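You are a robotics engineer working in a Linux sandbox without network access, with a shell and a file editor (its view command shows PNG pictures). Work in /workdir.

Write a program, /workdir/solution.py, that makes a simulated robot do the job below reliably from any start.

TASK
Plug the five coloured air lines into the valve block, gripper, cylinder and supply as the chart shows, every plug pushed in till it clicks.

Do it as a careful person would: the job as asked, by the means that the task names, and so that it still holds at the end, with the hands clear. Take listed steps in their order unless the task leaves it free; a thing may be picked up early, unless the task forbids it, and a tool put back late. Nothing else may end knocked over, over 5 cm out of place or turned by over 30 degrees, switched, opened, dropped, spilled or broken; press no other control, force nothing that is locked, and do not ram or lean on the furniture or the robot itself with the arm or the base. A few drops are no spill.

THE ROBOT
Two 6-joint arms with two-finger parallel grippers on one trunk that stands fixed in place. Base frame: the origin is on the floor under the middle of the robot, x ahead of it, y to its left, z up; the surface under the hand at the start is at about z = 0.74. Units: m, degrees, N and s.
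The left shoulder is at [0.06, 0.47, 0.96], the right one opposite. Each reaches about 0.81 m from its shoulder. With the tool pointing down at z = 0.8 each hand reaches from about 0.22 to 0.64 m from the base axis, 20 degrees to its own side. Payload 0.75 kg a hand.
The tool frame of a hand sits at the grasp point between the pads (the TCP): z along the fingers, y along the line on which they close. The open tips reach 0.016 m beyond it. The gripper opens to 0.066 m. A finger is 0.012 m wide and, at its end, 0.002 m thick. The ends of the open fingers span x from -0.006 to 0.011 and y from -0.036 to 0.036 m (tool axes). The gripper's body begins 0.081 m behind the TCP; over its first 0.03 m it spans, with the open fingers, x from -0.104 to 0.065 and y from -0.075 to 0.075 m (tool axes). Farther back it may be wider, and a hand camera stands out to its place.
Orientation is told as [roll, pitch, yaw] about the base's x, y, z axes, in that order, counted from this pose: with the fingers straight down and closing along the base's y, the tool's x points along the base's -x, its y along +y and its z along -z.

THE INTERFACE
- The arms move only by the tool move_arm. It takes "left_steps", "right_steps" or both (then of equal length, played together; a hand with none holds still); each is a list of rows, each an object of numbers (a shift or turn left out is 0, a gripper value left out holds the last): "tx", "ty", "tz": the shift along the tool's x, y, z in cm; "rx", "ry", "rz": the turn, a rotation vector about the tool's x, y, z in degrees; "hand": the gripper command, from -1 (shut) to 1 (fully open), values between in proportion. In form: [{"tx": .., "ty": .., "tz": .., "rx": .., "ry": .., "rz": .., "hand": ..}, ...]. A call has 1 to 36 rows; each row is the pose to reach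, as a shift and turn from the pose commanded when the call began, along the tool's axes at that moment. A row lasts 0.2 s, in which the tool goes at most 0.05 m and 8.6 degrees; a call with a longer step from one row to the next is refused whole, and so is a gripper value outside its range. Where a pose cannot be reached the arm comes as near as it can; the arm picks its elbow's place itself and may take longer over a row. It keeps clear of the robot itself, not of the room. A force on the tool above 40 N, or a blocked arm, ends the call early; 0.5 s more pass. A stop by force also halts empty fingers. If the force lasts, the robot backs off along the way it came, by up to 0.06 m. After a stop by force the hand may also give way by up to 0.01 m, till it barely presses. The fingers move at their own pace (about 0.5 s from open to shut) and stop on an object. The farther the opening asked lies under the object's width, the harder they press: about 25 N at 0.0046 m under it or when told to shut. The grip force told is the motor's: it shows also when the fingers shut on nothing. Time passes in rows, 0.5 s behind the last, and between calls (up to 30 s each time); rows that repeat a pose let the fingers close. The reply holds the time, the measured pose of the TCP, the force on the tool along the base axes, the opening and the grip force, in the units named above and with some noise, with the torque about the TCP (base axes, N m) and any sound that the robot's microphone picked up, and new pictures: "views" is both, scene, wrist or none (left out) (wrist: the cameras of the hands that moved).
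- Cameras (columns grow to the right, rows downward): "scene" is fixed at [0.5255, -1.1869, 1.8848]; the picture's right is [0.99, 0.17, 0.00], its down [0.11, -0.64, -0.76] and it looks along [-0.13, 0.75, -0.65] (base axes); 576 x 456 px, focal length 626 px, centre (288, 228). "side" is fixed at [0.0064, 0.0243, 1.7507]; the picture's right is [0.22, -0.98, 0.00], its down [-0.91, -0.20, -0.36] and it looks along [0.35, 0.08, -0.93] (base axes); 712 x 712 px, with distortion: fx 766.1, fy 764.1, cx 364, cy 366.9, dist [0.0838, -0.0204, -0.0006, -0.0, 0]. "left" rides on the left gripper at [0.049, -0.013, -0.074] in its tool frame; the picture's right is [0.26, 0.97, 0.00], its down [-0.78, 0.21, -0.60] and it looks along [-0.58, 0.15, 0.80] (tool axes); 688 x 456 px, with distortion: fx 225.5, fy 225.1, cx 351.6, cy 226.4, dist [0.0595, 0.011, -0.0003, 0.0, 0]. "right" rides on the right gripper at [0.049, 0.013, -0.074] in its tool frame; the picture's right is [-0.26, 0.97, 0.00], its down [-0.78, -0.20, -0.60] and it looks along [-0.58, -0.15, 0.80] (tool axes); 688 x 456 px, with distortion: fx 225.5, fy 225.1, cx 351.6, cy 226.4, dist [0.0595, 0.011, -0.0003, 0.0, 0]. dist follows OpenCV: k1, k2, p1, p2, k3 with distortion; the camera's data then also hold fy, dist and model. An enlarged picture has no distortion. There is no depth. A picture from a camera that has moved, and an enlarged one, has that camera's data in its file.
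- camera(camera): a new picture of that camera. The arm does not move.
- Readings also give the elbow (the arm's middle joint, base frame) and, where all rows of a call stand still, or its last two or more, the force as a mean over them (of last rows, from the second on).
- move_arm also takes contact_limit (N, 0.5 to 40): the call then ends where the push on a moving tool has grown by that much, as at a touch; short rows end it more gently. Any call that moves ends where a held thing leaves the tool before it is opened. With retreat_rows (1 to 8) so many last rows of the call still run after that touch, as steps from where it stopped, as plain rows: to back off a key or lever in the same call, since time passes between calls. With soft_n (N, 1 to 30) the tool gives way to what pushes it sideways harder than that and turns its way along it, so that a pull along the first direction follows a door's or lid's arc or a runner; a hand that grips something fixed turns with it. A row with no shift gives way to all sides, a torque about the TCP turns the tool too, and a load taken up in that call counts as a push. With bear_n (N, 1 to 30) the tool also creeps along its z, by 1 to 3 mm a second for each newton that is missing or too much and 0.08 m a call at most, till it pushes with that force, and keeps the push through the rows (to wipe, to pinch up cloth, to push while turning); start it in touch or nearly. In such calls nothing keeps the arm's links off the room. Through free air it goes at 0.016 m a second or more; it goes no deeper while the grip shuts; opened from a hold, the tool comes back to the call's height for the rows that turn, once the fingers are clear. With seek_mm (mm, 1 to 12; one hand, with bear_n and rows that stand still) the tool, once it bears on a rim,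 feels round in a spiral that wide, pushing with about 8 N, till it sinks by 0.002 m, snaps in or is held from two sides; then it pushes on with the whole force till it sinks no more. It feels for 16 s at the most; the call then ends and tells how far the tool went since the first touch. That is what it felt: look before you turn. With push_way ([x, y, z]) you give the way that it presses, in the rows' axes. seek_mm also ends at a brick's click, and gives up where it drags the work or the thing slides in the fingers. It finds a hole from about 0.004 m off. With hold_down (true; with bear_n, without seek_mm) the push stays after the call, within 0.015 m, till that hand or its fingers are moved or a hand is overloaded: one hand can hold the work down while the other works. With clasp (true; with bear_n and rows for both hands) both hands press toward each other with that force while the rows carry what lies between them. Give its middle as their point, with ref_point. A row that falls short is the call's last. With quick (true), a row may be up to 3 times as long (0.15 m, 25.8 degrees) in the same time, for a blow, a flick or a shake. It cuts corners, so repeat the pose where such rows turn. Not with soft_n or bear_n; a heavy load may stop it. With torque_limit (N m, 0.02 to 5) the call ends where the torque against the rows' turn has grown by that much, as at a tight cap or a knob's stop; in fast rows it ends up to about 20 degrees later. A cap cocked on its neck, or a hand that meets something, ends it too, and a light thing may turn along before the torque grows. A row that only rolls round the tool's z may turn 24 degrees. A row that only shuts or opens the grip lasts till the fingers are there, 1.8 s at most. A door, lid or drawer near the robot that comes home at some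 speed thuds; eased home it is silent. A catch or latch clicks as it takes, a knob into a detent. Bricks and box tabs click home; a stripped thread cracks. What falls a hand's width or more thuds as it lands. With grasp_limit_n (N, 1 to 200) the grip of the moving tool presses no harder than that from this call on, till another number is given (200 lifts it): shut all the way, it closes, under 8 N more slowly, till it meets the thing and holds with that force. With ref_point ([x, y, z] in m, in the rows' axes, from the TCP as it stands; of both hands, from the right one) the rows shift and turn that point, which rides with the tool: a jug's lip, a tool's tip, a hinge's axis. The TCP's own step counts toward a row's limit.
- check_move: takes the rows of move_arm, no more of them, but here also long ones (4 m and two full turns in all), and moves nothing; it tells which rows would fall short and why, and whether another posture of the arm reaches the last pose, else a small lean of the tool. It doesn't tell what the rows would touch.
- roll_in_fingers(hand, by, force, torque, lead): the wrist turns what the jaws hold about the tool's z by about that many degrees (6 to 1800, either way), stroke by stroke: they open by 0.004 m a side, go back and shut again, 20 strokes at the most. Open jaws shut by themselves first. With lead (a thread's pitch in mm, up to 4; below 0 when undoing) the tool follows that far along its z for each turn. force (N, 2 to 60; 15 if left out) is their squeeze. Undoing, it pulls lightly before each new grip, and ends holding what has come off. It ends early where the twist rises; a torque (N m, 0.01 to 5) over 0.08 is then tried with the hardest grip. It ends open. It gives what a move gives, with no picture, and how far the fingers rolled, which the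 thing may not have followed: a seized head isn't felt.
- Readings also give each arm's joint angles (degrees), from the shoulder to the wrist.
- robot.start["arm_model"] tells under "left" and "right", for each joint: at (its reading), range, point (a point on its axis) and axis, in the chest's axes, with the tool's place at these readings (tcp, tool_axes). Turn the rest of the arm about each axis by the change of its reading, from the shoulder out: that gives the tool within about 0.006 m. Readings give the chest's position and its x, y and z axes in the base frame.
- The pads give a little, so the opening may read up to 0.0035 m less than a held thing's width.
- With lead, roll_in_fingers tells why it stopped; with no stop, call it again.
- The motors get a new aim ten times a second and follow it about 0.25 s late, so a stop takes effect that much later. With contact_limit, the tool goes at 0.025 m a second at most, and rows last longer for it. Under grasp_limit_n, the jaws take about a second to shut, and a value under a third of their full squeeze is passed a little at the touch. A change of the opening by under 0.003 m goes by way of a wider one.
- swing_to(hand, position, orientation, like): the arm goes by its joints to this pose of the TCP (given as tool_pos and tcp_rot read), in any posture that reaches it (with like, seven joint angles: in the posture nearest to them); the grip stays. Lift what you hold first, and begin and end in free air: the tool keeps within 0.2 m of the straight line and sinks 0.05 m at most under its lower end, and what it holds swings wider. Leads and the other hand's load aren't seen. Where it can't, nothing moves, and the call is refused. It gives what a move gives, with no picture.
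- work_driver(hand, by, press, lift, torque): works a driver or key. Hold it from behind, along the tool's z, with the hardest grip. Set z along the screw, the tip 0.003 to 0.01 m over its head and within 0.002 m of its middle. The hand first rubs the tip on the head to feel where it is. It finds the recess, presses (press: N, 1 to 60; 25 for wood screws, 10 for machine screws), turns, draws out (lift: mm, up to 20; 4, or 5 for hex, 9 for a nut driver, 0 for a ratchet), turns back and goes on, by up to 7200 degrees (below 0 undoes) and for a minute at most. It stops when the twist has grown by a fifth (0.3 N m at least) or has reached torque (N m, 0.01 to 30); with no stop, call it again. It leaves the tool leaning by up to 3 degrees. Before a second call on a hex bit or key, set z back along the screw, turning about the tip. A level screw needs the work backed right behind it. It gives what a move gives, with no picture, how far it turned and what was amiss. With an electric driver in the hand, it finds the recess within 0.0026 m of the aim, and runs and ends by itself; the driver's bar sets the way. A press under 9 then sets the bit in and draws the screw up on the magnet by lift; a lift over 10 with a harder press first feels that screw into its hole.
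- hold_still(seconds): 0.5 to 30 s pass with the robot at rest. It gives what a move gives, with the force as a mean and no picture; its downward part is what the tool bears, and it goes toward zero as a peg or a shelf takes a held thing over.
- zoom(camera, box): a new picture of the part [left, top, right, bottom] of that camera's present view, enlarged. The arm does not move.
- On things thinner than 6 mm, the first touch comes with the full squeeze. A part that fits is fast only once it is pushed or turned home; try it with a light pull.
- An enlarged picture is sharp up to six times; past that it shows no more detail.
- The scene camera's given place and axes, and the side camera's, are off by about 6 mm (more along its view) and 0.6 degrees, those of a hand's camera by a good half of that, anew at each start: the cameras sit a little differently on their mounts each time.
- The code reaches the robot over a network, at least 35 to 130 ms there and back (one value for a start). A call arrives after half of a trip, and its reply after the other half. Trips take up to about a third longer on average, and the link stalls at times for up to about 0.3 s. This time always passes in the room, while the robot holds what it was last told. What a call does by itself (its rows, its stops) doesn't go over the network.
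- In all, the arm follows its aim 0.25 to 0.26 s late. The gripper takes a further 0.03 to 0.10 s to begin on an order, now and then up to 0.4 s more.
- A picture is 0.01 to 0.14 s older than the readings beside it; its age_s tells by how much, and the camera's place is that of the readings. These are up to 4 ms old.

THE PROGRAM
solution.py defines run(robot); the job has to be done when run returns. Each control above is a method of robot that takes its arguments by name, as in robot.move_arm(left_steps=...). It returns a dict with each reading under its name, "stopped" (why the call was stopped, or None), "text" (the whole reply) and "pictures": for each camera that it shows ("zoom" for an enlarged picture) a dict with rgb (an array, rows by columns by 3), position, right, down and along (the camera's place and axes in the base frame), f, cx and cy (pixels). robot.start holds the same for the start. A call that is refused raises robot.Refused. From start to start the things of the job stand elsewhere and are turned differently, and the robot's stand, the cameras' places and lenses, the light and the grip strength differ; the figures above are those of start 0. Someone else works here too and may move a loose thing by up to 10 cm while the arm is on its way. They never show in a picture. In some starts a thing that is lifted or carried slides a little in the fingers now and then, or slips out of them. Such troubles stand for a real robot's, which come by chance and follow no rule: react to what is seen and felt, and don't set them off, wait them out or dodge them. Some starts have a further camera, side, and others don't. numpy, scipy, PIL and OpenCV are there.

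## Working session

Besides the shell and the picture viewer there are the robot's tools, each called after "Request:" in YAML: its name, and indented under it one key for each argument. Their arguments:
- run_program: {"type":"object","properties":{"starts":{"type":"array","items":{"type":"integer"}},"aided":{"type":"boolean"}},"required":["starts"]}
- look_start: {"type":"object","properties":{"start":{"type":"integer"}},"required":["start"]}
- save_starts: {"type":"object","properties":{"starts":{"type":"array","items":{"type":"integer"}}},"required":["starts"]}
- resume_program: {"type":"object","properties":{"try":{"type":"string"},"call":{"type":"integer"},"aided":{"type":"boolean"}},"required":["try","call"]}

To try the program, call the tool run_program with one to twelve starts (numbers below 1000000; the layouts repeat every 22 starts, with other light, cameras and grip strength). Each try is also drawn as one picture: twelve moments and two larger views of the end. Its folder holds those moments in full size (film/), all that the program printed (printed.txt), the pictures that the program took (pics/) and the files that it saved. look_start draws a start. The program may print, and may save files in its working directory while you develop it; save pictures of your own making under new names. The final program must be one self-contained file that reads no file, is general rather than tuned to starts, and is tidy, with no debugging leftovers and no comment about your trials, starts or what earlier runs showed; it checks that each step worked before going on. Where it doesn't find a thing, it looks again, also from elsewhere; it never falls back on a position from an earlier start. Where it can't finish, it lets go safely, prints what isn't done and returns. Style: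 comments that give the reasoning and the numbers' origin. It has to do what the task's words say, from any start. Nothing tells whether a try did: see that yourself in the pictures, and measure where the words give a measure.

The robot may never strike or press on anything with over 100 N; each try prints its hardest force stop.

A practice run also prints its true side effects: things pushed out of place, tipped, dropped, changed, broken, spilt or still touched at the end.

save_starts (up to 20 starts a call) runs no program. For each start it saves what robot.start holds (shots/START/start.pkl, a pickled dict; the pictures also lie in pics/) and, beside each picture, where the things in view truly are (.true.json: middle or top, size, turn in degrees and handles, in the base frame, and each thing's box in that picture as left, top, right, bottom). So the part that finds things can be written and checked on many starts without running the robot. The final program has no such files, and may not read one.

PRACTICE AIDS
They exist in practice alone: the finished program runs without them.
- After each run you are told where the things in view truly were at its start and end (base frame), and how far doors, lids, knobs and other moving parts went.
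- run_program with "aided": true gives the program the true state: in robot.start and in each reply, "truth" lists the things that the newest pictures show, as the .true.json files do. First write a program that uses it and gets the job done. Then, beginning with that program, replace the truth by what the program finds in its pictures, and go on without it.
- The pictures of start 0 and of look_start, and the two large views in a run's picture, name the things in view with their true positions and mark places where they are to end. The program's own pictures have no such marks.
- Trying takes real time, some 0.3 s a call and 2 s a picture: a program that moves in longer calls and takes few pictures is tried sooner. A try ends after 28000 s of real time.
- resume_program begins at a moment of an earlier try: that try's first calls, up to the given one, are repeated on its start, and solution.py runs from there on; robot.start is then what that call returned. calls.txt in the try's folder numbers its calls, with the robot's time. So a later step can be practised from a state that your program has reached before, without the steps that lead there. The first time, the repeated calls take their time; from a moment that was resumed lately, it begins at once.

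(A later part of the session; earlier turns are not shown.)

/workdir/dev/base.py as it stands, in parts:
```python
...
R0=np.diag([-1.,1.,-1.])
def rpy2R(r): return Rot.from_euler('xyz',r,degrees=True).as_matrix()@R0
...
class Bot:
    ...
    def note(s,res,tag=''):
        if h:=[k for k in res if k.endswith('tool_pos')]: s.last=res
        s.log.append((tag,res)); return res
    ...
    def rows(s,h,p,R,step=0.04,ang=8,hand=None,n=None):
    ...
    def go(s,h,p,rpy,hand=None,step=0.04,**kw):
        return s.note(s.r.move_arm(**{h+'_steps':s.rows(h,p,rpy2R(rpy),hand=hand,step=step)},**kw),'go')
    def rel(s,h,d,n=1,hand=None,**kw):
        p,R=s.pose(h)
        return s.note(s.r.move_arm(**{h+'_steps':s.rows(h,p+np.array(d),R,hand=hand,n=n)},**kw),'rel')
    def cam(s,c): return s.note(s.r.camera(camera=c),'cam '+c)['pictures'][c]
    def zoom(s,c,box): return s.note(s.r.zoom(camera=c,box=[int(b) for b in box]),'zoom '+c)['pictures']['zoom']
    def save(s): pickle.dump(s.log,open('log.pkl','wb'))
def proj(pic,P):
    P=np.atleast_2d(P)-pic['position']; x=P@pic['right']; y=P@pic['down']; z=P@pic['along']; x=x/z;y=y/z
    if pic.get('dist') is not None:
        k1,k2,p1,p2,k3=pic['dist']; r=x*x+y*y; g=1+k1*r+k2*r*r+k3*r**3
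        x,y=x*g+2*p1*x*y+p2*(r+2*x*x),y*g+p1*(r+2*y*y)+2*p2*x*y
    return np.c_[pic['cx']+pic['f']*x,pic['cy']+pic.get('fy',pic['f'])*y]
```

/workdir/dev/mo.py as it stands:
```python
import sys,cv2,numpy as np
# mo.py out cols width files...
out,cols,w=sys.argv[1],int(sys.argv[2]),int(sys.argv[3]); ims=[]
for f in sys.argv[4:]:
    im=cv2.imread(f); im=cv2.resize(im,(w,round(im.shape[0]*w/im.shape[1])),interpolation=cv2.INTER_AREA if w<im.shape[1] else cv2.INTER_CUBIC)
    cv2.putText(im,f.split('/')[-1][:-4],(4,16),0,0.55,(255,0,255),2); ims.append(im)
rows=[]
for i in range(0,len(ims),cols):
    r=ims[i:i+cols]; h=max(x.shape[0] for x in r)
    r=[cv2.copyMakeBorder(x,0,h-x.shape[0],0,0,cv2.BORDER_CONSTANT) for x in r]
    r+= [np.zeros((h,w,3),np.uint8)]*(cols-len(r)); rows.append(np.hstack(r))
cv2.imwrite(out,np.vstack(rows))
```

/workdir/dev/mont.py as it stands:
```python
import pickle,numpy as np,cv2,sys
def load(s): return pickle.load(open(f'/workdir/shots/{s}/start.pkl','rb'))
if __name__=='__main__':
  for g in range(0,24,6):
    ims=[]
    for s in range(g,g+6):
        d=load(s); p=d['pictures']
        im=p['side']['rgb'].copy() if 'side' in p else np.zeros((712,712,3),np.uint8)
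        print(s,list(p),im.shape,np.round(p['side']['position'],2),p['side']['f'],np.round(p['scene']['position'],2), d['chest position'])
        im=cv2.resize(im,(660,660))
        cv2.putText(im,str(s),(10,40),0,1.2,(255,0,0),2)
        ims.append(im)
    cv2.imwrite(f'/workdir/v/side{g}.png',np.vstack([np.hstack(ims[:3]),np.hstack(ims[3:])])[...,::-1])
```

Request:
run_program:
  starts: [0]
  aided: true

```text
start 0: the program ran to its end; ended at 40 s after 25 calls; force stops 0; side effects: none; picture: runs/004_start0/film.png
truly, at the start (base frame, m): red air line middle [0.243, 0.086, 0.743]; red hose plug middle [0.259, 0.322, 0.747], turned -13.0 degrees; red hose plug middle [0.227, -0.151, 0.747], turned -12.0 degrees; blue air line middle [0.32, 0.213, 0.743]; blue hose plug middle [0.339, 0.45, 0.747], turned -12.0 degrees; blue hose plug middle [0.301, -0.023, 0.747], turned -13.0 degrees; yellow air line middle [0.411, 0.201, 0.743]; yellow hose plug middle [0.373, 0.436, 0.747], turned 4.0 degrees; yellow hose plug middle [0.45, -0.033, 0.747], turned 5.0 degrees; black air line middle [0.441, 0.01, 0.743]; black hose plug middle [0.451, 0.247, 0.747], turned -6.0 degrees; black hose plug middle [0.424, -0.227, 0.747], turned -11.0 degrees; green air line middle [0.468, 0.162, 0.743]; green hose plug middle [0.442, 0.397, 0.747], turned -3.0 degrees; green hose plug middle [0.494, -0.074, 0.747], turned -2.0 degrees; air line chart middle [0.706, 0.021, 0.873], turned -91.0 degrees
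truly, at the end (base frame, m): red air line middle [0.243, 0.086, 0.743]; red hose plug middle [0.259, 0.322, 0.747], turned -13.0 degrees; red hose plug middle [0.227, -0.151, 0.747], turned -12.0 degrees; blue air line middle [0.32, 0.213, 0.743]; blue hose plug middle [0.339, 0.45, 0.747], turned -12.0 degrees; blue hose plug middle [0.301, -0.023, 0.747], turned -13.0 degrees; yellow air line middle [0.411, 0.201, 0.743]; yellow hose plug middle [0.373, 0.436, 0.747], turned 4.0 degrees; yellow hose plug middle [0.45, -0.033, 0.747], turned 5.0 degrees; black air line middle [0.441, 0.01, 0.743]; black hose plug middle [0.451, 0.247, 0.747], turned -6.0 degrees; black hose plug middle [0.424, -0.227, 0.747], turned -11.0 degrees; green air line middle [0.468, 0.162, 0.743]; green hose plug middle [0.442, 0.397, 0.747], turned -3.0 degrees; green hose plug middle [0.494, -0.074, 0.747], turned -2.0 degrees; model forearm middle [0.441, -0.494, 0.922], turned to 120.0 degrees (shut 0.0, open 120.0)
truly, parts that move: model forearm turns from 0 (shut) to 120 (open) degrees: 120 at the start, 120 to 120 on the way, 120 at the end
s': [[0.229, -0.13, 0.747], [0.229, -0.13, 0.747], [0.258, 0.301, 0.747], [0.258, 0.301, 0.747]], 'top_z': 0.747}, {'name': 'red hose plug', 'centre': [0.259, 0.322, 0.747], 'size': [0.014, 0.014, 0.045], 'yaw': -13.0, 'tilt': 90, 'foot_top_z': [0.74, 0.754]}, {'name': 'red hose plug', 'centre': [0.227, -0.151, 0.747], 'size': [0.014, 0.014, 0.045], 'yaw': -12.0, 'tilt': 90, 'foot_top_z': [0.74, 0.754]}, {'name': 'blue air line', 'centre': [0.32, 0.213, 0.743], 'corners': [[0.303, -0.002, 0.747], [0.303, -0.002, 0.747], [0.337, 0.429, 0.747], [0.337, 0.429, 0.747]], 'top_z': 0.747}, {'name': 'blue hose plug', 'centre': [0.339, 0.45, 0.747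], 'size': [0.014, 0.014, 0.045], 'yaw': -12.0, 'tilt': 90, 'foot_top_z': [0.74, 0.754]}, {'name': 'blue hose plug', 'centre': [0.301, -0.023, 0.747], 'size': [0.014, 0.014, 0.045], 'yaw': -13.0, 'tilt': 90, 'foot_top_z': [0.74, 0.754]}, {'name': 'yellow air line', 'centre': [0.411, 0.201, 0.743], 'corners': [[0.376, 0.415, 0.747], [0.447, -0.012, 0.747], [0.447, -0.012, 0.747], [0.376, 0.415, 0.747]], 'top_z': 0.747}, {'name': 'yellow hose plug', 'centre': [0.373, 0.436, 0.747], 'size': [0.014, 0.014, 0.045], 'yaw': 4.0, 'tilt': 90, 'foot_top_z': [0.74, 0.754]}, {'name': 'yellow hose plug', 'centre': [0.45, -0.033, 0.747], 'size': [0.014, 0.014, 0.045], 'yaw': 5.0, 'tilt': 90, 'foot_top_z': [0.74, 0.754]}, {'name': 'black air line', 'centre': [0.441, 0.01, 0.743], 'corners': [[0.426, -0.205, 0.747], [0.426, -0.205, 0.747], [0.452, 0.226, 0.747], [0.452, 0.226, 0.747]], 'top_z': 0.747}, {'name': 'black hose plug', 'centre': [0.451, 0.247, 0.747], 'size': [0.014, 0.014, 0.045], 'yaw': -6.0, 'tilt': 90, 'foot_top_z': [0.74, 0.754]}, {'name': 'black hose plug', 'centre': [0.424, -0.227, 0.747], 'size': [0.014, 0.014, 0.045], 'yaw': -11.0, 'tilt': 90, 'foot_top_z': [0.74, 0.754]}, {'name': 'green air line', 'centre': [0.468, 0.162, 0.743], 'corners': [[0.445, 0.376, 0.747], [0.492, -0.053, 0.747], [0.492, -0.053, 0.747], [0.445, 0.376, 0.747]], 'top_z': 0.747}, {'name': 'green hose plug', 'centre': [0.442, 0.397, 0.747], 'size': [0.014, 0.014, 0.045], 'yaw': -3.0, 'tilt': 90, 'foot_top_z': [0.74, 0.754]}, {'name': 'green hose plug', 'centre': [0.494, -0.074, 0.747], 'size': [0.014, 0.014, 0.045], 'yaw': -2.0, 'tilt': 90, 'foot_top_z': [0.74, 0.754]}, {'name': 'model forearm', 'centre': [0.441, -0.494, 0.922], 'moves': 'turns', 'axis': [0.87, 0.5, 0.0], 'pivot': [0.412, -0.458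, 0.895], 'now': 120.0, 'shut_open': [0.0, 120.0]}]
```

Request:
save_starts:
  starts: [100,101,102,1003,1004,5005,20006,300007,400008,999990,999991,777777,54321,123456]

```text
shots/100: start.pkl, pics/000_scene.true.json, pics/000_right.true.json, pics/000_left.true.json, pics/000_side.true.json
shots/101: start.pkl, pics/000_scene.true.json, pics/000_right.true.json, pics/000_left.true.json, pics/000_side.true.json
shots/102: start.pkl, pics/000_scene.true.json, pics/000_right.true.json, pics/000_left.true.json, pics/000_side.true.json
shots/1003: start.pkl, pics/000_scene.true.json, pics/000_right.true.json, pics/000_left.true.json, pics/000_side.true.json
shots/1004: start.pkl, pics/000_scene.true.json, pics/000_right.true.json, pics/000_left.true.json, pics/000_side.true.json
shots/5005: start.pkl, pics/000_scene.true.json, pics/000_right.true.json, pics/000_left.true.json, pics/000_side.true.json
shots/20006: start.pkl, pics/000_scene.true.json, pics/000_right.true.json, pics/000_left.true.json, pics/000_side.true.json
shots/300007: start.pkl, pics/000_scene.true.json, pics/000_right.true.json, pics/000_left.true.json, pics/000_side.true.json
shots/400008: start.pkl, pics/000_scene.true.json, pics/000_right.true.json, pics/000_left.true.json, pics/000_side.true.json
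shots/999990: start.pkl, pics/000_scene.true.json, pics/000_right.true.json, pics/000_left.true.json, pics/000_side.true.json
shots/999991: start.pkl, pics/000_scene.true.json, pics/000_right.true.json, pics/000_left.true.json, pics/000_side.true.json
shots/777777: start.pkl, pics/000_scene.true.json, pics/000_right.true.json, pics/000_left.true.json, pics/000_side.true.json
shots/54321: start.pkl, pics/000_scene.true.json, pics/000_right.true.json, pics/000_left.true.json, pics/000_side.true.json
shots/123456: start.pkl, pics/000_scene.true.json, pics/000_right.true.json, pics/000_left.true.json, pics/000_side.true.json
```

```bash
cd /workdir; grep "left t" runs/004_start0/printed.txt | cut -c1-110; P=runs/004_start0/pics; ls $P | tr '\n' ' ' | cut -c1-400; python3 dev/mo.py v/a.png 5 400 $P/*left.png
```

```text
2.1 left t 3.8 [0.3289, 0.2521, 1.0495] [0.0, 0.0, -0.2] F [-7.6, 5.8, -4.8] w 0.066 0.1 stop None {}
2.2 left t 5.0 [0.3312, 0.2465, 1.049] [0.3, -19.3, 0.0] F [7.5, -7.7, 3.7] w 0.066 0.0 stop None {}
2.2 left t 6.2 [0.3299, 0.2504, 1.0495] [0.0, -40.4, 0.5] F [4.7, -8.8, 3.3] w 0.066 0.1 stop None {}
2.1 left t 7.4 [0.3283, 0.2522, 1.0513] [-0.3, -20.9, -0.5] F [-6.2, 5.2, -5.9] w 0.066 0.0 stop None {}
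2.1 left t 8.6 [0.3304, 0.2497, 1.0499] [0.2, 0.1, 0.2] F [-6.7, 4.9, -5.8] w 0.066 0.0 stop None {}
2.3 left t 10.0 [0.3301, 0.2493, 1.0502] [0.2, 0.4, 29.4] F [0.0, -0.8, 1.5] w 0.066 0.2 stop None {}
2.5 left t 11.4 [0.3322, 0.2499, 1.0503] [0.0, 0.0, 1.0] F [2.6, -1.7, 1.0] w 0.066 0.1 stop None {}
2.1 left t 12.9 [0.33, 0.2491, 1.0492] [-0.1, 0.2, -30.2] F [4.5, -4.3, 3.4] w 0.066 0.0 stop None {}
2.5 left t 14.3 [0.3298, 0.2492, 1.0488] [-0.2, 0.2, -60.0] F [7.0, -5.9, 3.2] w 0.066 0.1 stop None {}
2.5 left t 15.7 [0.3303, 0.2499, 1.0489] [0.0, 0.1, -90.0] F [8.2, -6.6, 1.5] w 0.066 0.0 stop None {}
2.1 left t 17.1 [0.3792, 0.3514, 1.0064] [0.6, -0.4, -90.1] F [3.3, -1.4, 4.5] w 0.066 0.1 stop None {}
1.9 left t 18.5 [0.3803, 0.3491, 0.9954] [23.9, -0.1, -90.2] F [8.9, -4.3, 2.9] w 0.066 0.1 stop None {}
2.6 left t 20.6 [0.3787, 0.3502, 1.0015] [-23.8, 0.2, -90.0] F [-10.9, 2.8, -4.9] w 0.066 0.1 stop None {}
2.3 left t 22.2 [0.3825, 0.351, 0.997] [-0.9, -24.8, -89.9] F [10.6, -1.2, 1.7] w 0.066 0.1 stop None {}
3.8 left t 25.2 [0.4503, 0.1005, 1.004] [-0.1, -0.6, 0.2] F [-14.3, 13.9, -6.3] w 0.066 0.1 stop None {}
1.6 left t 26.6 [0.4522, 0.0994, 0.99] [-23.8, 0.7, 0.3] F [15.2, -11.4, 2.5] w 0.066 0.1 stop None {}
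1.7 left t 28.2 [0.4477, 0.0996, 1.0076] [7.5, -0.3, 0.1] F [-4.4, 4.7, -0.2] w 0.066 0.0 stop None {}
2.1 left t 30.0 [0.451, 0.1027, 0.9391] [1.4, -24.4, -0.5] F [11.7, -13.5, -0.3] w 0.066 0.1 stop None {}
2.1 left t 31.2 [0.4469, -0.0004, 0.9606] [-0.5, -25.7, -0.1] F [-11.9, 18.3, -4.1] w 0.066 0.1 stop None {}
2.0 left t 32.5 [0.4526, 0.0984, 0.9397] [0.4, -24.5, 0.2] F [11.0, -12.1, 0.1] w 0.066 0.1 stop None {}
2.9 left t 34.3 [0.4492, 0.3011, 0.9523] [-0.7, -24.7, 0.4] F [10.4, -6.4, -0.5] w 0.066 0.1 stop None {}
2.2 left t 36.3 [0.3775, 0.1027, 1.0056] [-0.6, -1.0, 44.2] F [-8.6, 11.9, -4.9] w 0.066 0.0 stop None {}
2.0 left t 38.1 [0.3793, 0.0982, 0.9996] [0.2, 0.2, 90.1] F [-10.1, 12.2, -5.0] w 0.066 0.1 stop None {}
2.1 left t 39.5 [0.3823, 0.0992, 1.0008] [-0.1, -24.3, 90.3] F [-11.8, 17.1, -5.9] w 0.066 0.1 stop None {}
000_left.json 000_left.png 000_right.json 000_right.png 000_scene.json 000_scene.png 000_side.json 000_side.png 002_left.json 002_left.png 003_left.json 003_left.png 005_left.json 005_left.png 006_left.json 006_left.png 007_left.json 007_left.png 008_left.json 008_left.png 010_left.json 010_left.png 011_left.json 011_left.png 012_left.json 012_left.png 013_left.json 013_left.png 015_left.json 015_
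```

View /workdir/v/a.png

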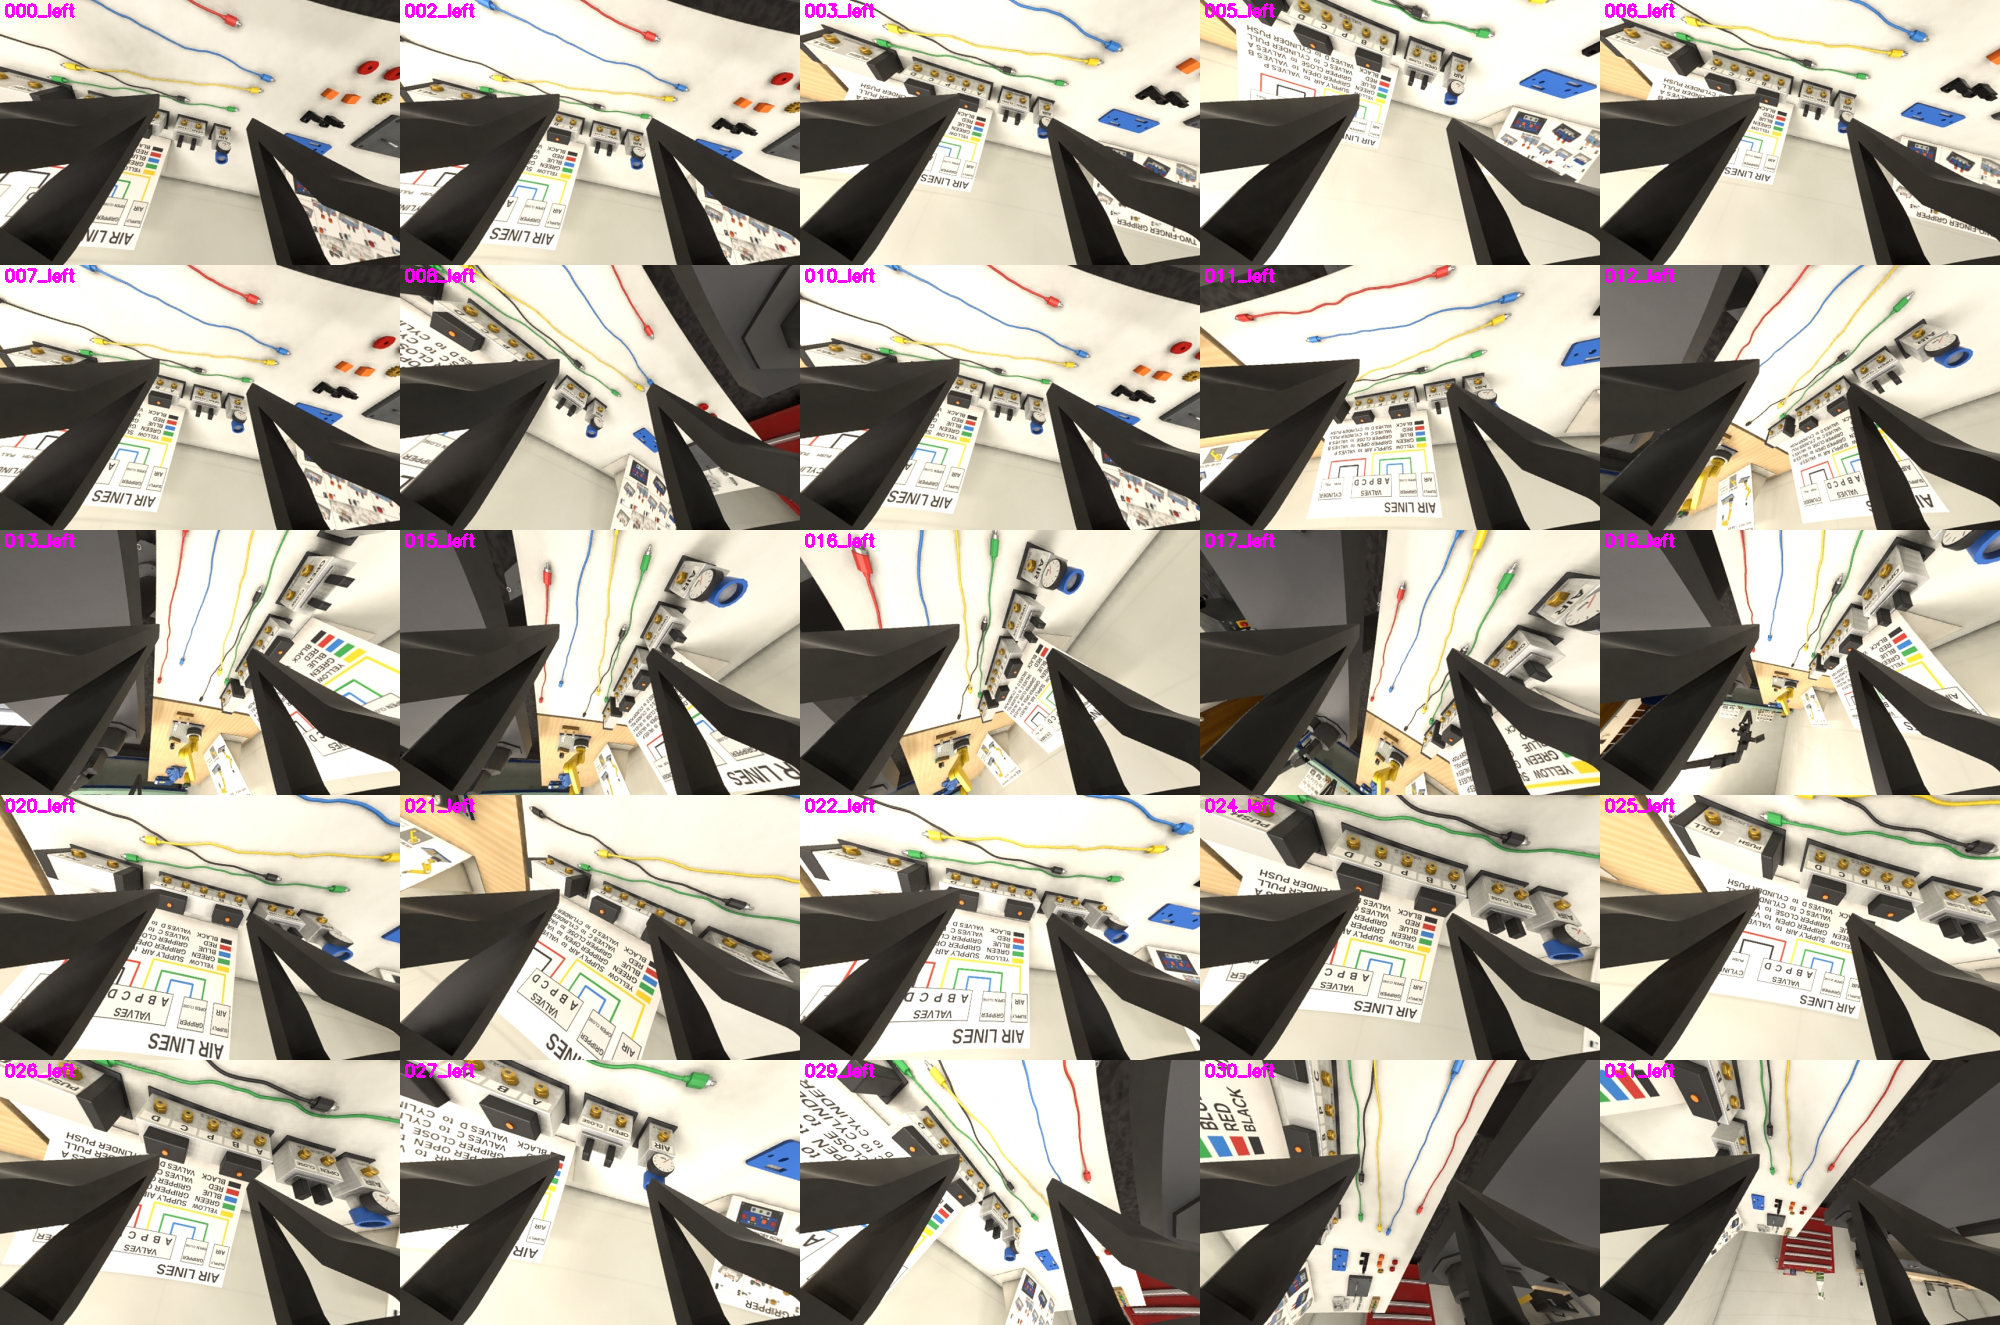

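```bash
cd /workdir; cat > dev/ba0.py <<'E'
import sys; sys.path.insert(0,'/workdir/dev')
from base import *
from scipy.optimize import least_squares
from scipy.sparse import lil_matrix
np.set_printoptions(precision=1,suppress=True,linewidth=200)
log=pickle.load(open('runs/004_start0/log.pkl','rb'))
truth=[t for t in log[0][1]['truth'] if 'plug' in t['name'] and 'black' not in t['name']]
views=[(r,r['pictures']['left']) for t,r in log if 'left' in r.get('pictures',{})]
def masks(rgb):
    h=cv2.cvtColor(rgb,cv2.COLOR_RGB2HSV); H,S,V=[h[...,i].astype(int) for i in range(3)]
    ok=(S>100)&(V>50)
    return {'red':ok&((H<7)|(H>172)),'yellow':ok&(H>=21)&(H<35)&(V>190),'green':ok&(H>50)&(H<85),'blue':ok&(H>95)&(H<120)}
def pert(pic,x):
    q=dict(pic); R=Rot.from_rotvec(x[3:]).as_matrix(); q['position']=pic['position']+x[:3]
    for k in('right','down','along'): q[k]=R@pic[k]
    return q
def ray(pic,uv):
    K=np.array([[pic['f'],0,pic['cx']],[0,pic.get('fy',pic['f']),pic['cy']],[0,0,1]])
    n=cv2.undistortPoints(np.array(uv,float).reshape(-1,1,2),K,pic.get('dist',None)).reshape(-1,2)
    d=n[:,:1]*pic['right']+n[:,1:]*pic['down']+pic['along']; return d/np.linalg.norm(d,axis=1)[:,None]
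# side reference
import json
side=pickle.load(open('runs/003_start0/log.pkl','rb'))[2][1]['pictures']['side']
M=masks(side['rgb']); P=[];U=[]
for t in truth:
    c=t['name'].split()[0]; m=cv2.morphologyEx(M[c].astype(np.uint8),cv2.MORPH_OPEN,np.ones((6,6)))
    n,l,st,ce=cv2.connectedComponentsWithStats(m); u=proj(side,t['centre'])[0]; i=np.argmin(np.linalg.norm(ce-u,axis=1)); P.append(t['centre']);U.append(ce[i])
f=lambda x:np.r_[(proj(pert(side,x),np.array(P))-np.array(U)).ravel(),x[:3]/0.006*.5,x[3:]/0.01*.5]
s=least_squares(f,np.zeros(6)); print('side',s.x[:3]*1000,np.degrees(s.x[3:]),s.fun[:-6]); side=pert(side,s.x)
pts={}
for c,m in M.items():
    v,u=np.nonzero(m); d=ray(side,np.c_[u,v]); X=side['position']+d*((0.744-side['position'][2])/d[:,2:])
    k=(X[:,0]<0.505)&(X[:,1]<0.48)&(X[:,1]>-0.25)&(X[:,0]>0.2); pts[c]=X[k]
sift=cv2.SIFT_create(3000,contrastThreshold=0.02)
fin=np.max([p['rgb'].max(2) for r,p in views],0)<135
fin=cv2.dilate(fin.astype(np.uint8),np.ones((7,7)))>0
from scipy.spatial import cKDTree
out=[]
for r,p in views:
    M=masks(p['rgb']); obs={}
    for c,m in M.items():
        v,u=np.nonzero(m); obs[c]=np.c_[u,v]
    trees={c:cKDTree(o) for c,o in obs.items() if len(o)>5}
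    # plug blobs
    def f(x,vis):
        q=pert(p,x); res=[]
        for c,tr in trees.items():
            uv=proj(q,pts[c][vis[c]]); res.append(tr.query(uv)[0])
            d=ray(q,sel[c]) if len(sel[c]) else np.zeros((0,3)); X=q['position']+d*((0.744-q['position'][2])/d[:,2:])
            res.append(T3[c].query(X)[0]*225/np.linalg.norm(X-q['position'],axis=1) if len(X) else [])
        return np.r_[np.concatenate(res),x[:3]/0.005]
    T3={c:cKDTree(v) for c,v in pts.items()}
    x=np.zeros(6)
    for sc in (10,4,2,1,1):
        q=pert(p,x); vis={};sel={}
        for c in pts:
            uv=proj(q,pts[c]); k=(uv[:,0]>5)&(uv[:,0]<682)&(uv[:,1]>5)&(uv[:,1]<450)&((pts[c]-q['position'])@q['along']>0.05)
            k[k]=~fin[uv[k,1].astype(int),uv[k,0].astype(int)]; vis[c]=k
            o=obs[c]
            if len(o):
                d=ray(q,o); X=q['position']+d*((0.744-q['position'][2])/d[:,2:]); o=o[(T3[c].query(X)[0]<0.004*sc+0.003)]
            sel[c]=o
        s=least_squares(f,x,args=(vis,),loss='cauchy',f_scale=sc,x_scale=[.003]*3+[.01]*3,diff_step=None,jac=lambda x,vis:np.array([(f(x+e,vis)-f(x-e,vis))/(2*e.sum()) for e in np.diag([5e-4]*3+[2e-3]*3)]).T,max_nfev=25); x=s.x
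    Rt=rpy2R(r['left_tcp_rot']); tcp=np.array(r['left_tool_pos'])
    dt=p['position']+x[:3]+Rot.from_rotvec(x[3:]).as_matrix()@(tcp-p['position'])-tcp
    print(np.array(r['left_tcp_rot']),'cam',x[:3]*1000,'tcp',dt*1000,'rot base',np.degrees(x[3:]),'tool',Rt.T@np.degrees(x[3:]),'res %.2f'%np.mean(np.minimum(s.fun,3)),len(s.fun),np.array(r['left_joint angles']).round())
E
python3 dev/ba0.py
```

```text
side [ 8.  -1.7 14.1] [0.  0.2 0. ] [-1.3 -1.3 -0.2 -0.7 -0.1 -0.6  1.  -0.3  0.5  1.2  0.3  0.7 -0.7  0.5  0.4  0.5]
[ 0.4  0.7 -0.1] cam [-2.7 -0.1 -0.5] tcp [-2.7 -3.3 -1. ] rot base [-2.6 -0.   0.2] tool [ 2.6 -0.1 -0.2] res 0.54 5897 [30. -5.  0. 99.  0. 87. 30.]
[ 0.   0.  -0.2] cam [-1.  -1.6  1.2] tcp [-2.1 -4.2  0.1] rot base [-2.2  0.8  0.3] tool [ 2.3  0.8 -0.3] res 0.54 6283 [39. -2.  0. 95.  0. 88. 39.]
[  0.3 -19.3   0. ] cam [-1.4 -2.2 -0.3] tcp [-2.8 -3.9 -2.6] rot base [-2.2  1.5  0.3] tool [ 2.   1.5 -1. ] res 0.50 5468 [ 48. -10.   0. 106. -15.  72.  51.]
[  0.  -40.4   0.5] cam [-2.3 -0.1 -2.1] tcp [-3.4 -0.3 -5.8] rot base [-1.8  2.2  0.4] tool [ 1.1  2.2 -1.5] res 0.43 1416 [ 58. -17.   0. 119. -39.  60.  73.]
[ -0.3 -20.9  -0.5] cam [ 2.5 -1.1  0.4] tcp [ 1.6 -2.7 -1.3] rot base [-2.   0.9  0.2] tool [ 1.8  0.9 -0.9] res 0.48 5381 [ 48. -12.   0. 108. -16.  71.  50.]
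[0.2 0.1 0.2] cam [ 3.8 -1.4  3.5] tcp [ 2.6 -4.4  2.1] rot base [-2.5  0.9  0.1] tool [ 2.4  0.9 -0.1] res 0.54 6132 [39. -2.  0. 94. -0. 88. 39.]
[ 0.2  0.4 29.4] cam [-0.5  4.2  3.7] tcp [-1.4 -0.1  1.4] rot base [-3.2  0.8 -0.2] tool [2.4 2.2 0.2] res 0.60 5022 [39. -2.  0. 94.  0. 88. 68.]
[0. 0. 1.] cam [ 1.8 -1.6  2.6] tcp [ 0.1 -4.7  1. ] rot base [-2.7  1.2  0.5] tool [ 2.7  1.2 -0.5] res 0.54 6031 [39. -2.  0. 94.  0. 88. 40.]
[ -0.1   0.2 -30.2] cam [-5.6 -3.5  1.5] tcp [-6.  -6.4  1.7] rot base [-2.5  0.4  0.4] tool [ 2.3 -0.9 -0.4] res 0.53 7871 [39. -2.  0. 94.  0. 88.  9.]
[ -0.2   0.2 -60. ] cam [ 5.4 -4.5  4.1] tcp [ 2.9 -7.1  4.2] rot base [-2.4  2.3  0.8] tool [ 3.2 -0.9 -0.8] res 0.67 4883 [ 39.  -2.   0.  94.   0.  88. -21.]
[  0.    0.1 -90. ] cam [-0.1 -0.9 -0.9] tcp [-1.9 -3.9  0.8] rot base [-2.5  1.6  0.4] tool [ 1.6 -2.5 -0.3] res 0.76 4859 [ 39.  -2.   0.  94.  -0.  88. -51.]
[  0.6  -0.4 -90.1] cam [ 1.8 -1.  -0.2] tcp [ 1.1 -3.8  1.6] rot base [-2.3  0.7  0.3] tool [ 0.7 -2.3 -0.3] res 0.83 5676 [ 20.  -3.   0. 104.   0.  78. -70.]
[ 23.9  -0.1 -90.2] cam [-6.2  2.8 -2.5] tcp [-5.4  1.2 -0.6] rot base [-2.1 -0.2  0.7] tool [-0.2 -1.6 -1.5] res 0.63 5574 [ 27. -15.   0. 122. -13.  52. -58.]
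[-23.8   0.2 -90. ] cam [ 4.   4.8 -6.3] tcp [ 3.1  1.  -3.5] rot base [-3.   1.1  0.5] tool [ 1.1 -2.9  0.8] res 0.85 6962 [ 17.  12.   0.  88.   7. 102. -73.]
[ -0.9 -24.8 -89.9] cam [ 3.6 -2.8  4.1] tcp [ 4.7 -3.7  5.9] rot base [-1.4  0.1  0.9] tool [-0.3 -1.5 -0.9] res 0.83 3778 [  6.  -4.   0. 110.  26.  73. -91.]
[-0.1 -0.6  0.2] cam [17.5  3.1 -1.6] tcp [12.9 -1.5 -5.3] rot base [-3.   3.7 -0.9] tool [3.  3.8 0.8] res 0.49 6266 [ 44.  41.   0.  39.  -0. 100.  44.]
[-23.8   0.7   0.3] cam [10.9  2.4  1.9] tcp [ 9.  -0.5  1.4] rot base [-2.6  1.7  0.5] tool [ 2.6  1.3 -1.1] res 0.55 3754 [36. 27.  0. 68. 20. 72. 32.]
[ 7.5 -0.3  0.1] cam [13.3  4.8  4. ] tcp [11.  -1.5  0.7] rot base [-4.2  2.2 -1.3] tool [4.2 2.  1.5] res 0.53 6352 [ 46.  54.   0.  14.  -6. 118.  43.]
[  1.4 -24.4  -0.5] cam [0.4 5.5 0.2] tcp [-0.7  3.5 -2.1] rot base [-2.7  1.2  0.2] tool [ 2.4  1.2 -1.2] res 0.76 3313 [ 50.  28.   0.  77. -22.  62.  58.]
[ -0.5 -25.7  -0.1] cam [9.6 5.  2. ] tcp [ 7.2  2.7 -2.4] rot base [-2.1  3.  -0.4] tool [ 2.1  3.  -0.6] res 0.62 4294 [ 57.  46.   0.  42. -22.  78.  59.]
[  0.4 -24.5   0.2] cam [4.5 5.9 2.7] tcp [ 3.   3.  -0.5] rot base [-3.3  1.9 -0.1] tool [ 3.1  1.9 -1.2] res 0.77 3117 [ 50.  28.   0.  76. -22.  62.  59.]
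[ -0.7 -24.7   0.4] cam [5.1 7.3 1.2] tcp [ 4.6  4.  -0.4] rot base [-3.5  0.7 -0.3] tool [ 3.3  0.7 -1.2] res 0.56 2184 [ 29.   3.   0. 111. -16.  45.  38.]
[-0.6 -1.  44.2] cam [-0.1 11.4  2.3] tcp [-0.4  6.8 -0.5] rot base [-3.4  0.6 -0.5] tool [2.  2.8 0.5] res 0.58 5727 [50. 26.  0. 64. -1. 90. 94.]
[ 0.2  0.2 90.1] cam [9.5 8.6 0.4] tcp [ 6.2  4.5 -1.6] rot base [-3.3  2.8 -0.3] tool [-2.8  3.3  0.4] res 0.71 5884 [ 49.  27.   0.  63.   0.  90. 139.]
[ -0.1 -24.3  90.3] cam [ 2.  13.4  2.7] tcp [ 1.5 10.1 -2.3] rot base [-4.2  2.2 -1. ] tool [-1.6  4.2  1.8] res 0.67 4495 [ 55.  48.   0.  28. -16. 122. 138.]
```

```bash
cd /workdir; cat >> dev/base.py <<'E'
def pert(pic,x):
    q=dict(pic); R=Rot.from_rotvec(x[3:]).as_matrix(); q['position']=pic['position']+x[:3]
    for k in('right','down','along'): q[k]=R@pic[k]
    return q
def ray(pic,uv):
    K=np.array([[pic['f'],0,pic['cx']],[0,pic.get('fy',pic['f']),pic['cy']],[0,0,1]])
    n=cv2.undistortPoints(np.array(uv,float).reshape(-1,1,2),K,pic.get('dist',None)).reshape(-1,2)
    d=n[:,:1]*pic['right']+n[:,1:]*pic['down']+pic['along']; return d/np.linalg.norm(d,axis=1)[:,None]
def onplane(pic,uv,z):
    d=ray(pic,uv); return pic['position']+d*((z-pic['position'][2])/d[:,2:])
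def tri(pics,uvs):
    A=np.zeros((3,3));b=np.zeros(3)
    for p,u in zip(pics,uvs):
        d=ray(p,u)[0]; M=np.eye(3)-np.outer(d,d); A+=M; b+=M@p['position']
    return np.linalg.solve(A,b)
E
cat > dev/t1.py <<'E'
import sys; sys.path.insert(0,'/workdir/dev')
from base import *
from mont import load
np.set_printoptions(precision=4,suppress=True,linewidth=200)
log=pickle.load(open('runs/003_start0/log.pkl','rb'))
Z=[r['pictures']['zoom'] for t,r in log if t=='zoom side']
x=np.r_[0.008,-0.0017,0.0141,0,np.radians(.2),0]
k=712/640
pix=[(0,687-640,441),(0,965-640,497),(0,1122-640,529),(1,1612-1280,494),(1,1766-1280,525),(2,101,1097-640),(2,255,1127-640),(2,414,1157-640),(3,735-640,1097-640),(3,964-640,1143-640)]
for z in (0.765,0.775):
  P=np.array([onplane(pert(Z[i],x),[u*k,v*k],z)[0] for i,u,v in pix]); print(P.T); print(np.linalg.norm(np.diff(P,axis=0),axis=1))
for s in range(22):
    out=[]
    for c in ('side',):
        p=load(s)['pictures'][c]
        h=cv2.cvtColor(p['rgb'],cv2.COLOR_RGB2HSV); H,S,V=[h[...,i].astype(int) for i in range(3)]
        m=((H>=14)&(H<=26)&(S>120)&(V>50)).astype(np.uint8); m=cv2.morphologyEx(m,cv2.MORPH_CLOSE,np.ones((3,3)))
        n,l,st,ce=cv2.connectedComponentsWithStats(m)
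        X=onplane(p,ce[1:],0.77); a=st[1:]
        kk=(a[:,4]>25)&(a[:,2]<22)&(a[:,3]<22)&(X[:,0]>0.49)&(X[:,0]<0.7)&(abs(X[:,1])<0.55)
        X=X[kk]; X=X[np.argsort(-X[:,1])]
        print(s,' '.join(f'({x*100:.0f},{y*100:.0f})' for x,y,_ in X))
E
python3 dev/t1.py
```

```text
[[ 0.5115  0.5113  0.5111  0.5115  0.5114  0.5107  0.5109  0.5114  0.5108  0.5108]
 [ 0.3978  0.3178  0.273   0.1863  0.1431  0.1002  0.0576  0.0139 -0.0994 -0.161 ]
 [ 0.765   0.765   0.765   0.765   0.765   0.765   0.765   0.765   0.765   0.765 ]]
[0.08   0.0448 0.0867 0.0432 0.0429 0.0426 0.0437 0.1133 0.0616]
[[ 0.5065  0.5064  0.5062  0.5065  0.5064  0.5057  0.5059  0.5064  0.5059  0.5058]
 [ 0.3941  0.3149  0.2705  0.1847  0.1419  0.0994  0.0572  0.014  -0.0982 -0.1592]
 [ 0.775   0.775   0.775   0.775   0.775   0.775   0.775   0.775   0.775   0.775 ]]
[0.0792 0.0444 0.0858 0.0428 0.0425 0.0422 0.0433 0.1122 0.061 ]
0 (51,32) (51,27) (51,19) (57,17) (51,14) (51,10) (50,6) (57,4)
1 (51,19) (51,11) (51,6) (51,-2) (51,-6) (51,-11) (51,-15) (51,-19) (51,-30) (51,-36)
2 (52,27) (52,23) (52,14) (52,10) (52,6) (52,2) (52,-14) (52,-20)
3 (57,20) (57,12) (57,7) (57,-1) (57,-6) (57,-10) (57,-14) (57,-18) (57,-30) (57,-36)
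4 (56,29) (56,21) (55,16) (55,8) (55,3) (55,-1) (55,-5) (55,-9) (55,-20) (55,-27)
5 (51,34) (51,26) (51,22) (51,14) (51,9) (51,5) (51,1) (51,-3) (51,-14) (51,-20)
6 (56,21) (56,16) (56,8) (56,3) (56,-1) (56,-5) (56,-9) (56,-21) (56,-27)
7 (52,19) (52,12) (52,7) (52,-1) (52,-6) (52,-10) (52,-14) (52,-18) (52,-30)
8 (56,29) (56,22) (56,17) (56,9) (56,4) (56,0) (56,-4) (56,-8) (56,-19) (56,-25)
9 (51,39) (51,32) (51,27) (51,19) (51,15) (51,10) (51,-9) (51,-15)
10 (51,34) (51,26) (51,22) (51,14) (51,9) (51,5) (51,1) (51,-3) (51,-14) (51,-20)
11 (56,29) (56,21) (56,17) (56,8) (56,4) (56,-0) (56,-5) (56,-9) (56,-20) (56,-26)
12 (55,36) (55,28) (55,24) (55,15) (55,11) (55,7) (56,3) (56,-2) (56,-13) (56,-19)
13 (57,30) (57,22) (57,17) (57,9) (57,4) (57,1) (57,-8) (57,-19) (57,-26)
14 (50,30) (50,22) (50,9) (50,5) (50,1) (50,-4) (50,-8) (50,-19) (50,-25)
15 (57,39) (57,31) (57,27) (57,18) (57,14) (57,10) (57,5) (57,1) (57,-10)
16 (56,34) (56,26) (56,22) (56,9) (56,5) (56,1) (56,-3) (56,-14) (56,-20)
17 (55,30) (55,22) (55,18) (55,9) (55,5) (55,0) (55,-4) (55,-8) (55,-19)
18 (57,29) (56,21) (56,17) (56,8) (56,4) (56,-0) (56,-4) (56,-20) (56,-26)
19 (56,35) (56,27) (56,22) (56,14) (56,10) (56,6) (56,1) (56,-3) (56,-14) (56,-20)
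20 (56,30) (56,22) (56,17) (56,9) (56,5) (56,0) (56,-4) (56,-8) (56,-19) (56,-25)
21 (52,21) (52,17) (51,8) (51,4) (51,0) (51,-9) (51,-20) (51,-26)
```

```bash
cd /workdir; cat >> dev/base.py <<'E'
def Rt(yaw,tilt,roll=0):
    return Rot.from_euler('ZXY',[yaw,roll,-tilt],degrees=True).as_matrix()@R0
class Bot2(Bot):
    E={'left':Rot.from_rotvec([-2.5,1,0.3],degrees=True).as_matrix(),'right':np.eye(3)}
    def __init__(s,robot):
        super().__init__(robot); s.f=open('out.txt','w')
    def p(s,*a): print(*a,file=s.f,flush=True)
    def show(s,h,tag=''):
        l=s.last; s.p(tag,h,'t',l['time_s'],l[h+'_tool_pos'],l[h+'_tcp_rot'],'F',l[h+'_ft_force'],'w',l[h+'_width'],l[h+'_finger_force'],'stop',l['stopped'],{k:v for k,v in l.items() if not k.startswith(('left_','right_','chest','text','time','stopped','pictures','truth','left j','right j','arm_model'))})
    def to(s,h,p,R,hand=None,step=0.04,**kw):
        return s.note(s.r.move_arm(**{h+'_steps':s.rows(h,p,s.E[h].T@R,hand=hand,step=step)},**kw),'go')
    def grip(s,h,v,n=3,**kw): return s.note(s.r.move_arm(**{h+'_steps':[{'hand':v}]*n},**kw),'grip')
    def plug(s,name,near):
        T=[t for tag,r in s.log if 'truth' in r for t in r['truth'] if t['name']==name+' hose plug']
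        T=[t for t in T[-2:]]
        return min(T,key=lambda t:np.linalg.norm(np.array(t['centre'])-near))
E
cat > solution.py <<'E'
import sys,os,time; sys.path.insert(0,'/workdir/dev')
from base import *
def run(robot):
    b=Bot2(robot); b.note(robot.start,'start'); h='left'
    b.go('right',[0.25,-0.45,1.0],[0,0,0])
    c=np.array([0.373,0.436,0.747]); R=Rt(98,25); z=R[:,2]
    g=c-z*0.012+[0.002,0.003,0]
    b.to(h,g+[0,0,0.10],R,hand=0); b.show(h); b.cam(h)
    b.to(h,g+[0,0,0.03],R,hand=-0.1); b.show(h);  b.cam(h); b.zoom(h,[260,110,440,230])
    b.to(h,g+[0,0,0.01],R,step=0.01); b.show(h); b.zoom(h,[260,110,440,230])
    b.to(h,g,R,step=0.003); b.show(h); b.zoom(h,[260,110,440,230])
    p=b.cam('scene'); u,v=proj(p,c)[0]; b.zoom('scene',[u-30,v-40,u+30,v+15])
    b.grip(h,-1); b.show(h); b.zoom(h,[260,110,440,230])
    b.rel(h,[0,0,0.06],n=4); b.show(h); b.cam(h); b.zoom(h,[290,140,400,250]); b.p(b.last[h+'_tool_pos'],b.plug('yellow',c))
    P=np.array([0.509,0.396,0.77]); R=Rt(0,25); z=R[:,2]
    g=P-[0.0225,0,0]-z*0.012+[0.002,0.003,0]
    b.to(h,g+[-0.04,0,0.04],R); b.show(h); b.cam(h); b.zoom(h,[290,140,400,250]); b.p(b.plug('yellow',P))
    b.to(h,g+[-0.015,0,0.0],R,step=0.01); b.show(h); b.cam(h); b.zoom(h,[290,140,400,250]); b.p(b.plug('yellow',P))
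    p=b.cam('scene'); u,v=proj(p,P)[0]; b.zoom('scene',[u-60,v-60,u+30,v+15])
    p=b.cam('side'); u,v=proj(p,P)[0]; b.zoom('side',[u-60,v-60,u+60,v+60])
    b.save()
E
```

```text
(no output)
```

Request:
run_program:
  starts: [0]
  aided: true

```text
start 0: the program ran to its end; ended at 18 s after 27 calls; force stops 1, the hardest at 40 N; side effects: none; picture: runs/006_start0/film.png
truly, at the start (base frame, m): red air line middle [0.243, 0.086, 0.743]; red hose plug middle [0.259, 0.322, 0.747], turned -13.0 degrees; red hose plug middle [0.227, -0.151, 0.747], turned -12.0 degrees; blue air line middle [0.32, 0.213, 0.743]; blue hose plug middle [0.339, 0.45, 0.747], turned -12.0 degrees; blue hose plug middle [0.301, -0.023, 0.747], turned -13.0 degrees; yellow air line middle [0.411, 0.201, 0.743]; yellow hose plug middle [0.373, 0.436, 0.747], turned 4.0 degrees; yellow hose plug middle [0.45, -0.033, 0.747], turned 5.0 degrees; black air line middle [0.441, 0.01, 0.743]; black hose plug middle [0.451, 0.247, 0.747], turned -6.0 degrees; black hose plug middle [0.424, -0.227, 0.747], turned -11.0 degrees; green air line middle [0.468, 0.162, 0.743]; green hose plug middle [0.442, 0.397, 0.747], turned -3.0 degrees; green hose plug middle [0.494, -0.074, 0.747], turned -2.0 degrees; air line chart middle [0.706, 0.021, 0.873], turned -91.0 degrees
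truly, at the end (base frame, m): red air line middle [0.243, 0.086, 0.743]; red hose plug middle [0.259, 0.322, 0.747], turned -13.0 degrees; red hose plug middle [0.227, -0.151, 0.747], turned -12.0 degrees; blue air line middle [0.32, 0.213, 0.743]; blue hose plug middle [0.339, 0.45, 0.747], turned -12.0 degrees; blue hose plug middle [0.301, -0.023, 0.747], turned -13.0 degrees; yellow air line middle [0.409, 0.202, 0.743]; yellow hose plug middle [0.365, 0.435, 0.747], turned 3.0 degrees; yellow hose plug middle [0.45, -0.032, 0.747], turned 3.0 degrees; black air line middle [0.441, 0.01, 0.743]; black hose plug middle [0.451, 0.247, 0.747], turned -6.0 degrees; black hose plug middle [0.424, -0.227, 0.747], turned -11.0 degrees; green air line middle [0.468, 0.162, 0.743]; green hose plug middle [0.442, 0.397, 0.747], turned -3.0 degrees; green hose plug middle [0.494, -0.074, 0.747], turned -2.0 degrees; model forearm middle [0.441, -0.494, 0.922], turned to 120.0 degrees (shut 0.0, open 120.0)
truly, parts that move: model forearm turns from 0 (shut) to 120 (open) degrees: 120 at the start, 120 to 120 on the way, 120 at the end
```

```bash
cd /workdir; R=$(ls -d runs/* | tail -1); echo $R; cat $R/out.txt; python3 dev/mo.py v/a.png 4 500 $(ls $R/pics/*{left,zoom}.png | grep -v 000_ | sort)
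```

```text
runs/006_start0
 left t 6.0 [0.3744, 0.4314, 0.8602] [-1.4, -26.9, 98.3] F [-4.7, 1.2, 3.2] w 0.0328 0.1 stop None {}
 left t 7.1 [0.3793, 0.4322, 0.7903] [-2.1, -27.0, 98.6] F [1.5, -1.8, 3.9] w 0.0302 0.0 stop None {}
 left t 8.5 [0.3763, 0.4346, 0.7668] [-1.4, -27.5, 98.3] F [3.1, -2.1, 4.0] w 0.0302 0.0 stop None {}
 left t 9.8 [0.3766, 0.4347, 0.7622] [-1.5, -27.7, 97.9] F [-3.5, -0.9, 19.4] w 0.0308 1.3 stop None {}
 left t 11.0 [0.3715, 0.4336, 0.762] [-0.6, -28.0, 97.1] F [0.7, -0.6, -4.5] w 0.0146 2.9 stop stopped in row 1 (left hand): the force on the tool passed its limit at 40 N (the readings are from after the stop); the commanded pose is now the measured one {'stops so far': '1, the hardest at 40 N'}
 left t 12.5 [0.3695, 0.4344, 0.8161] [-0.2, -28.2, 96.8] F [3.2, -0.6, -7.4] w 0.0153 0.1 stop None {'stops so far': '1, the hardest at 40 N'}
[0.3695, 0.4344, 0.8161] {'name': 'yellow hose plug', 'centre': [0.365, 0.435, 0.747], 'size': [0.014, 0.014, 0.045], 'yaw': 3.0, 'tilt': 90, 'foot_top_z': [0.74, 0.754]}
 left t 15.9 [0.4402, 0.3998, 0.8209] [3.6, -25.3, -1.9] F [1.8, -1.3, -4.6] w 0.0153 0.1 stop None {'stops so far': '1, the hardest at 40 N'}
{'name': 'yellow hose plug', 'centre': [0.365, 0.435, 0.747], 'size': [0.014, 0.014, 0.045], 'yaw': 3.0, 'tilt': 90, 'foot_top_z': [0.74, 0.754]}
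 left t 17.6 [0.4707, 0.3978, 0.7879] [2.1, -26.5, -1.1] F [-7.5, 1.5, 4.6] w 0.0153 0.2 stop None {'stops so far': '1, the hardest at 40 N'}
{'name': 'yellow hose plug', 'centre': [0.365, 0.435, 0.747], 'size': [0.014, 0.014, 0.045], 'yaw': 3.0, 'tilt': 90, 'foot_top_z': [0.74, 0.754]}
```

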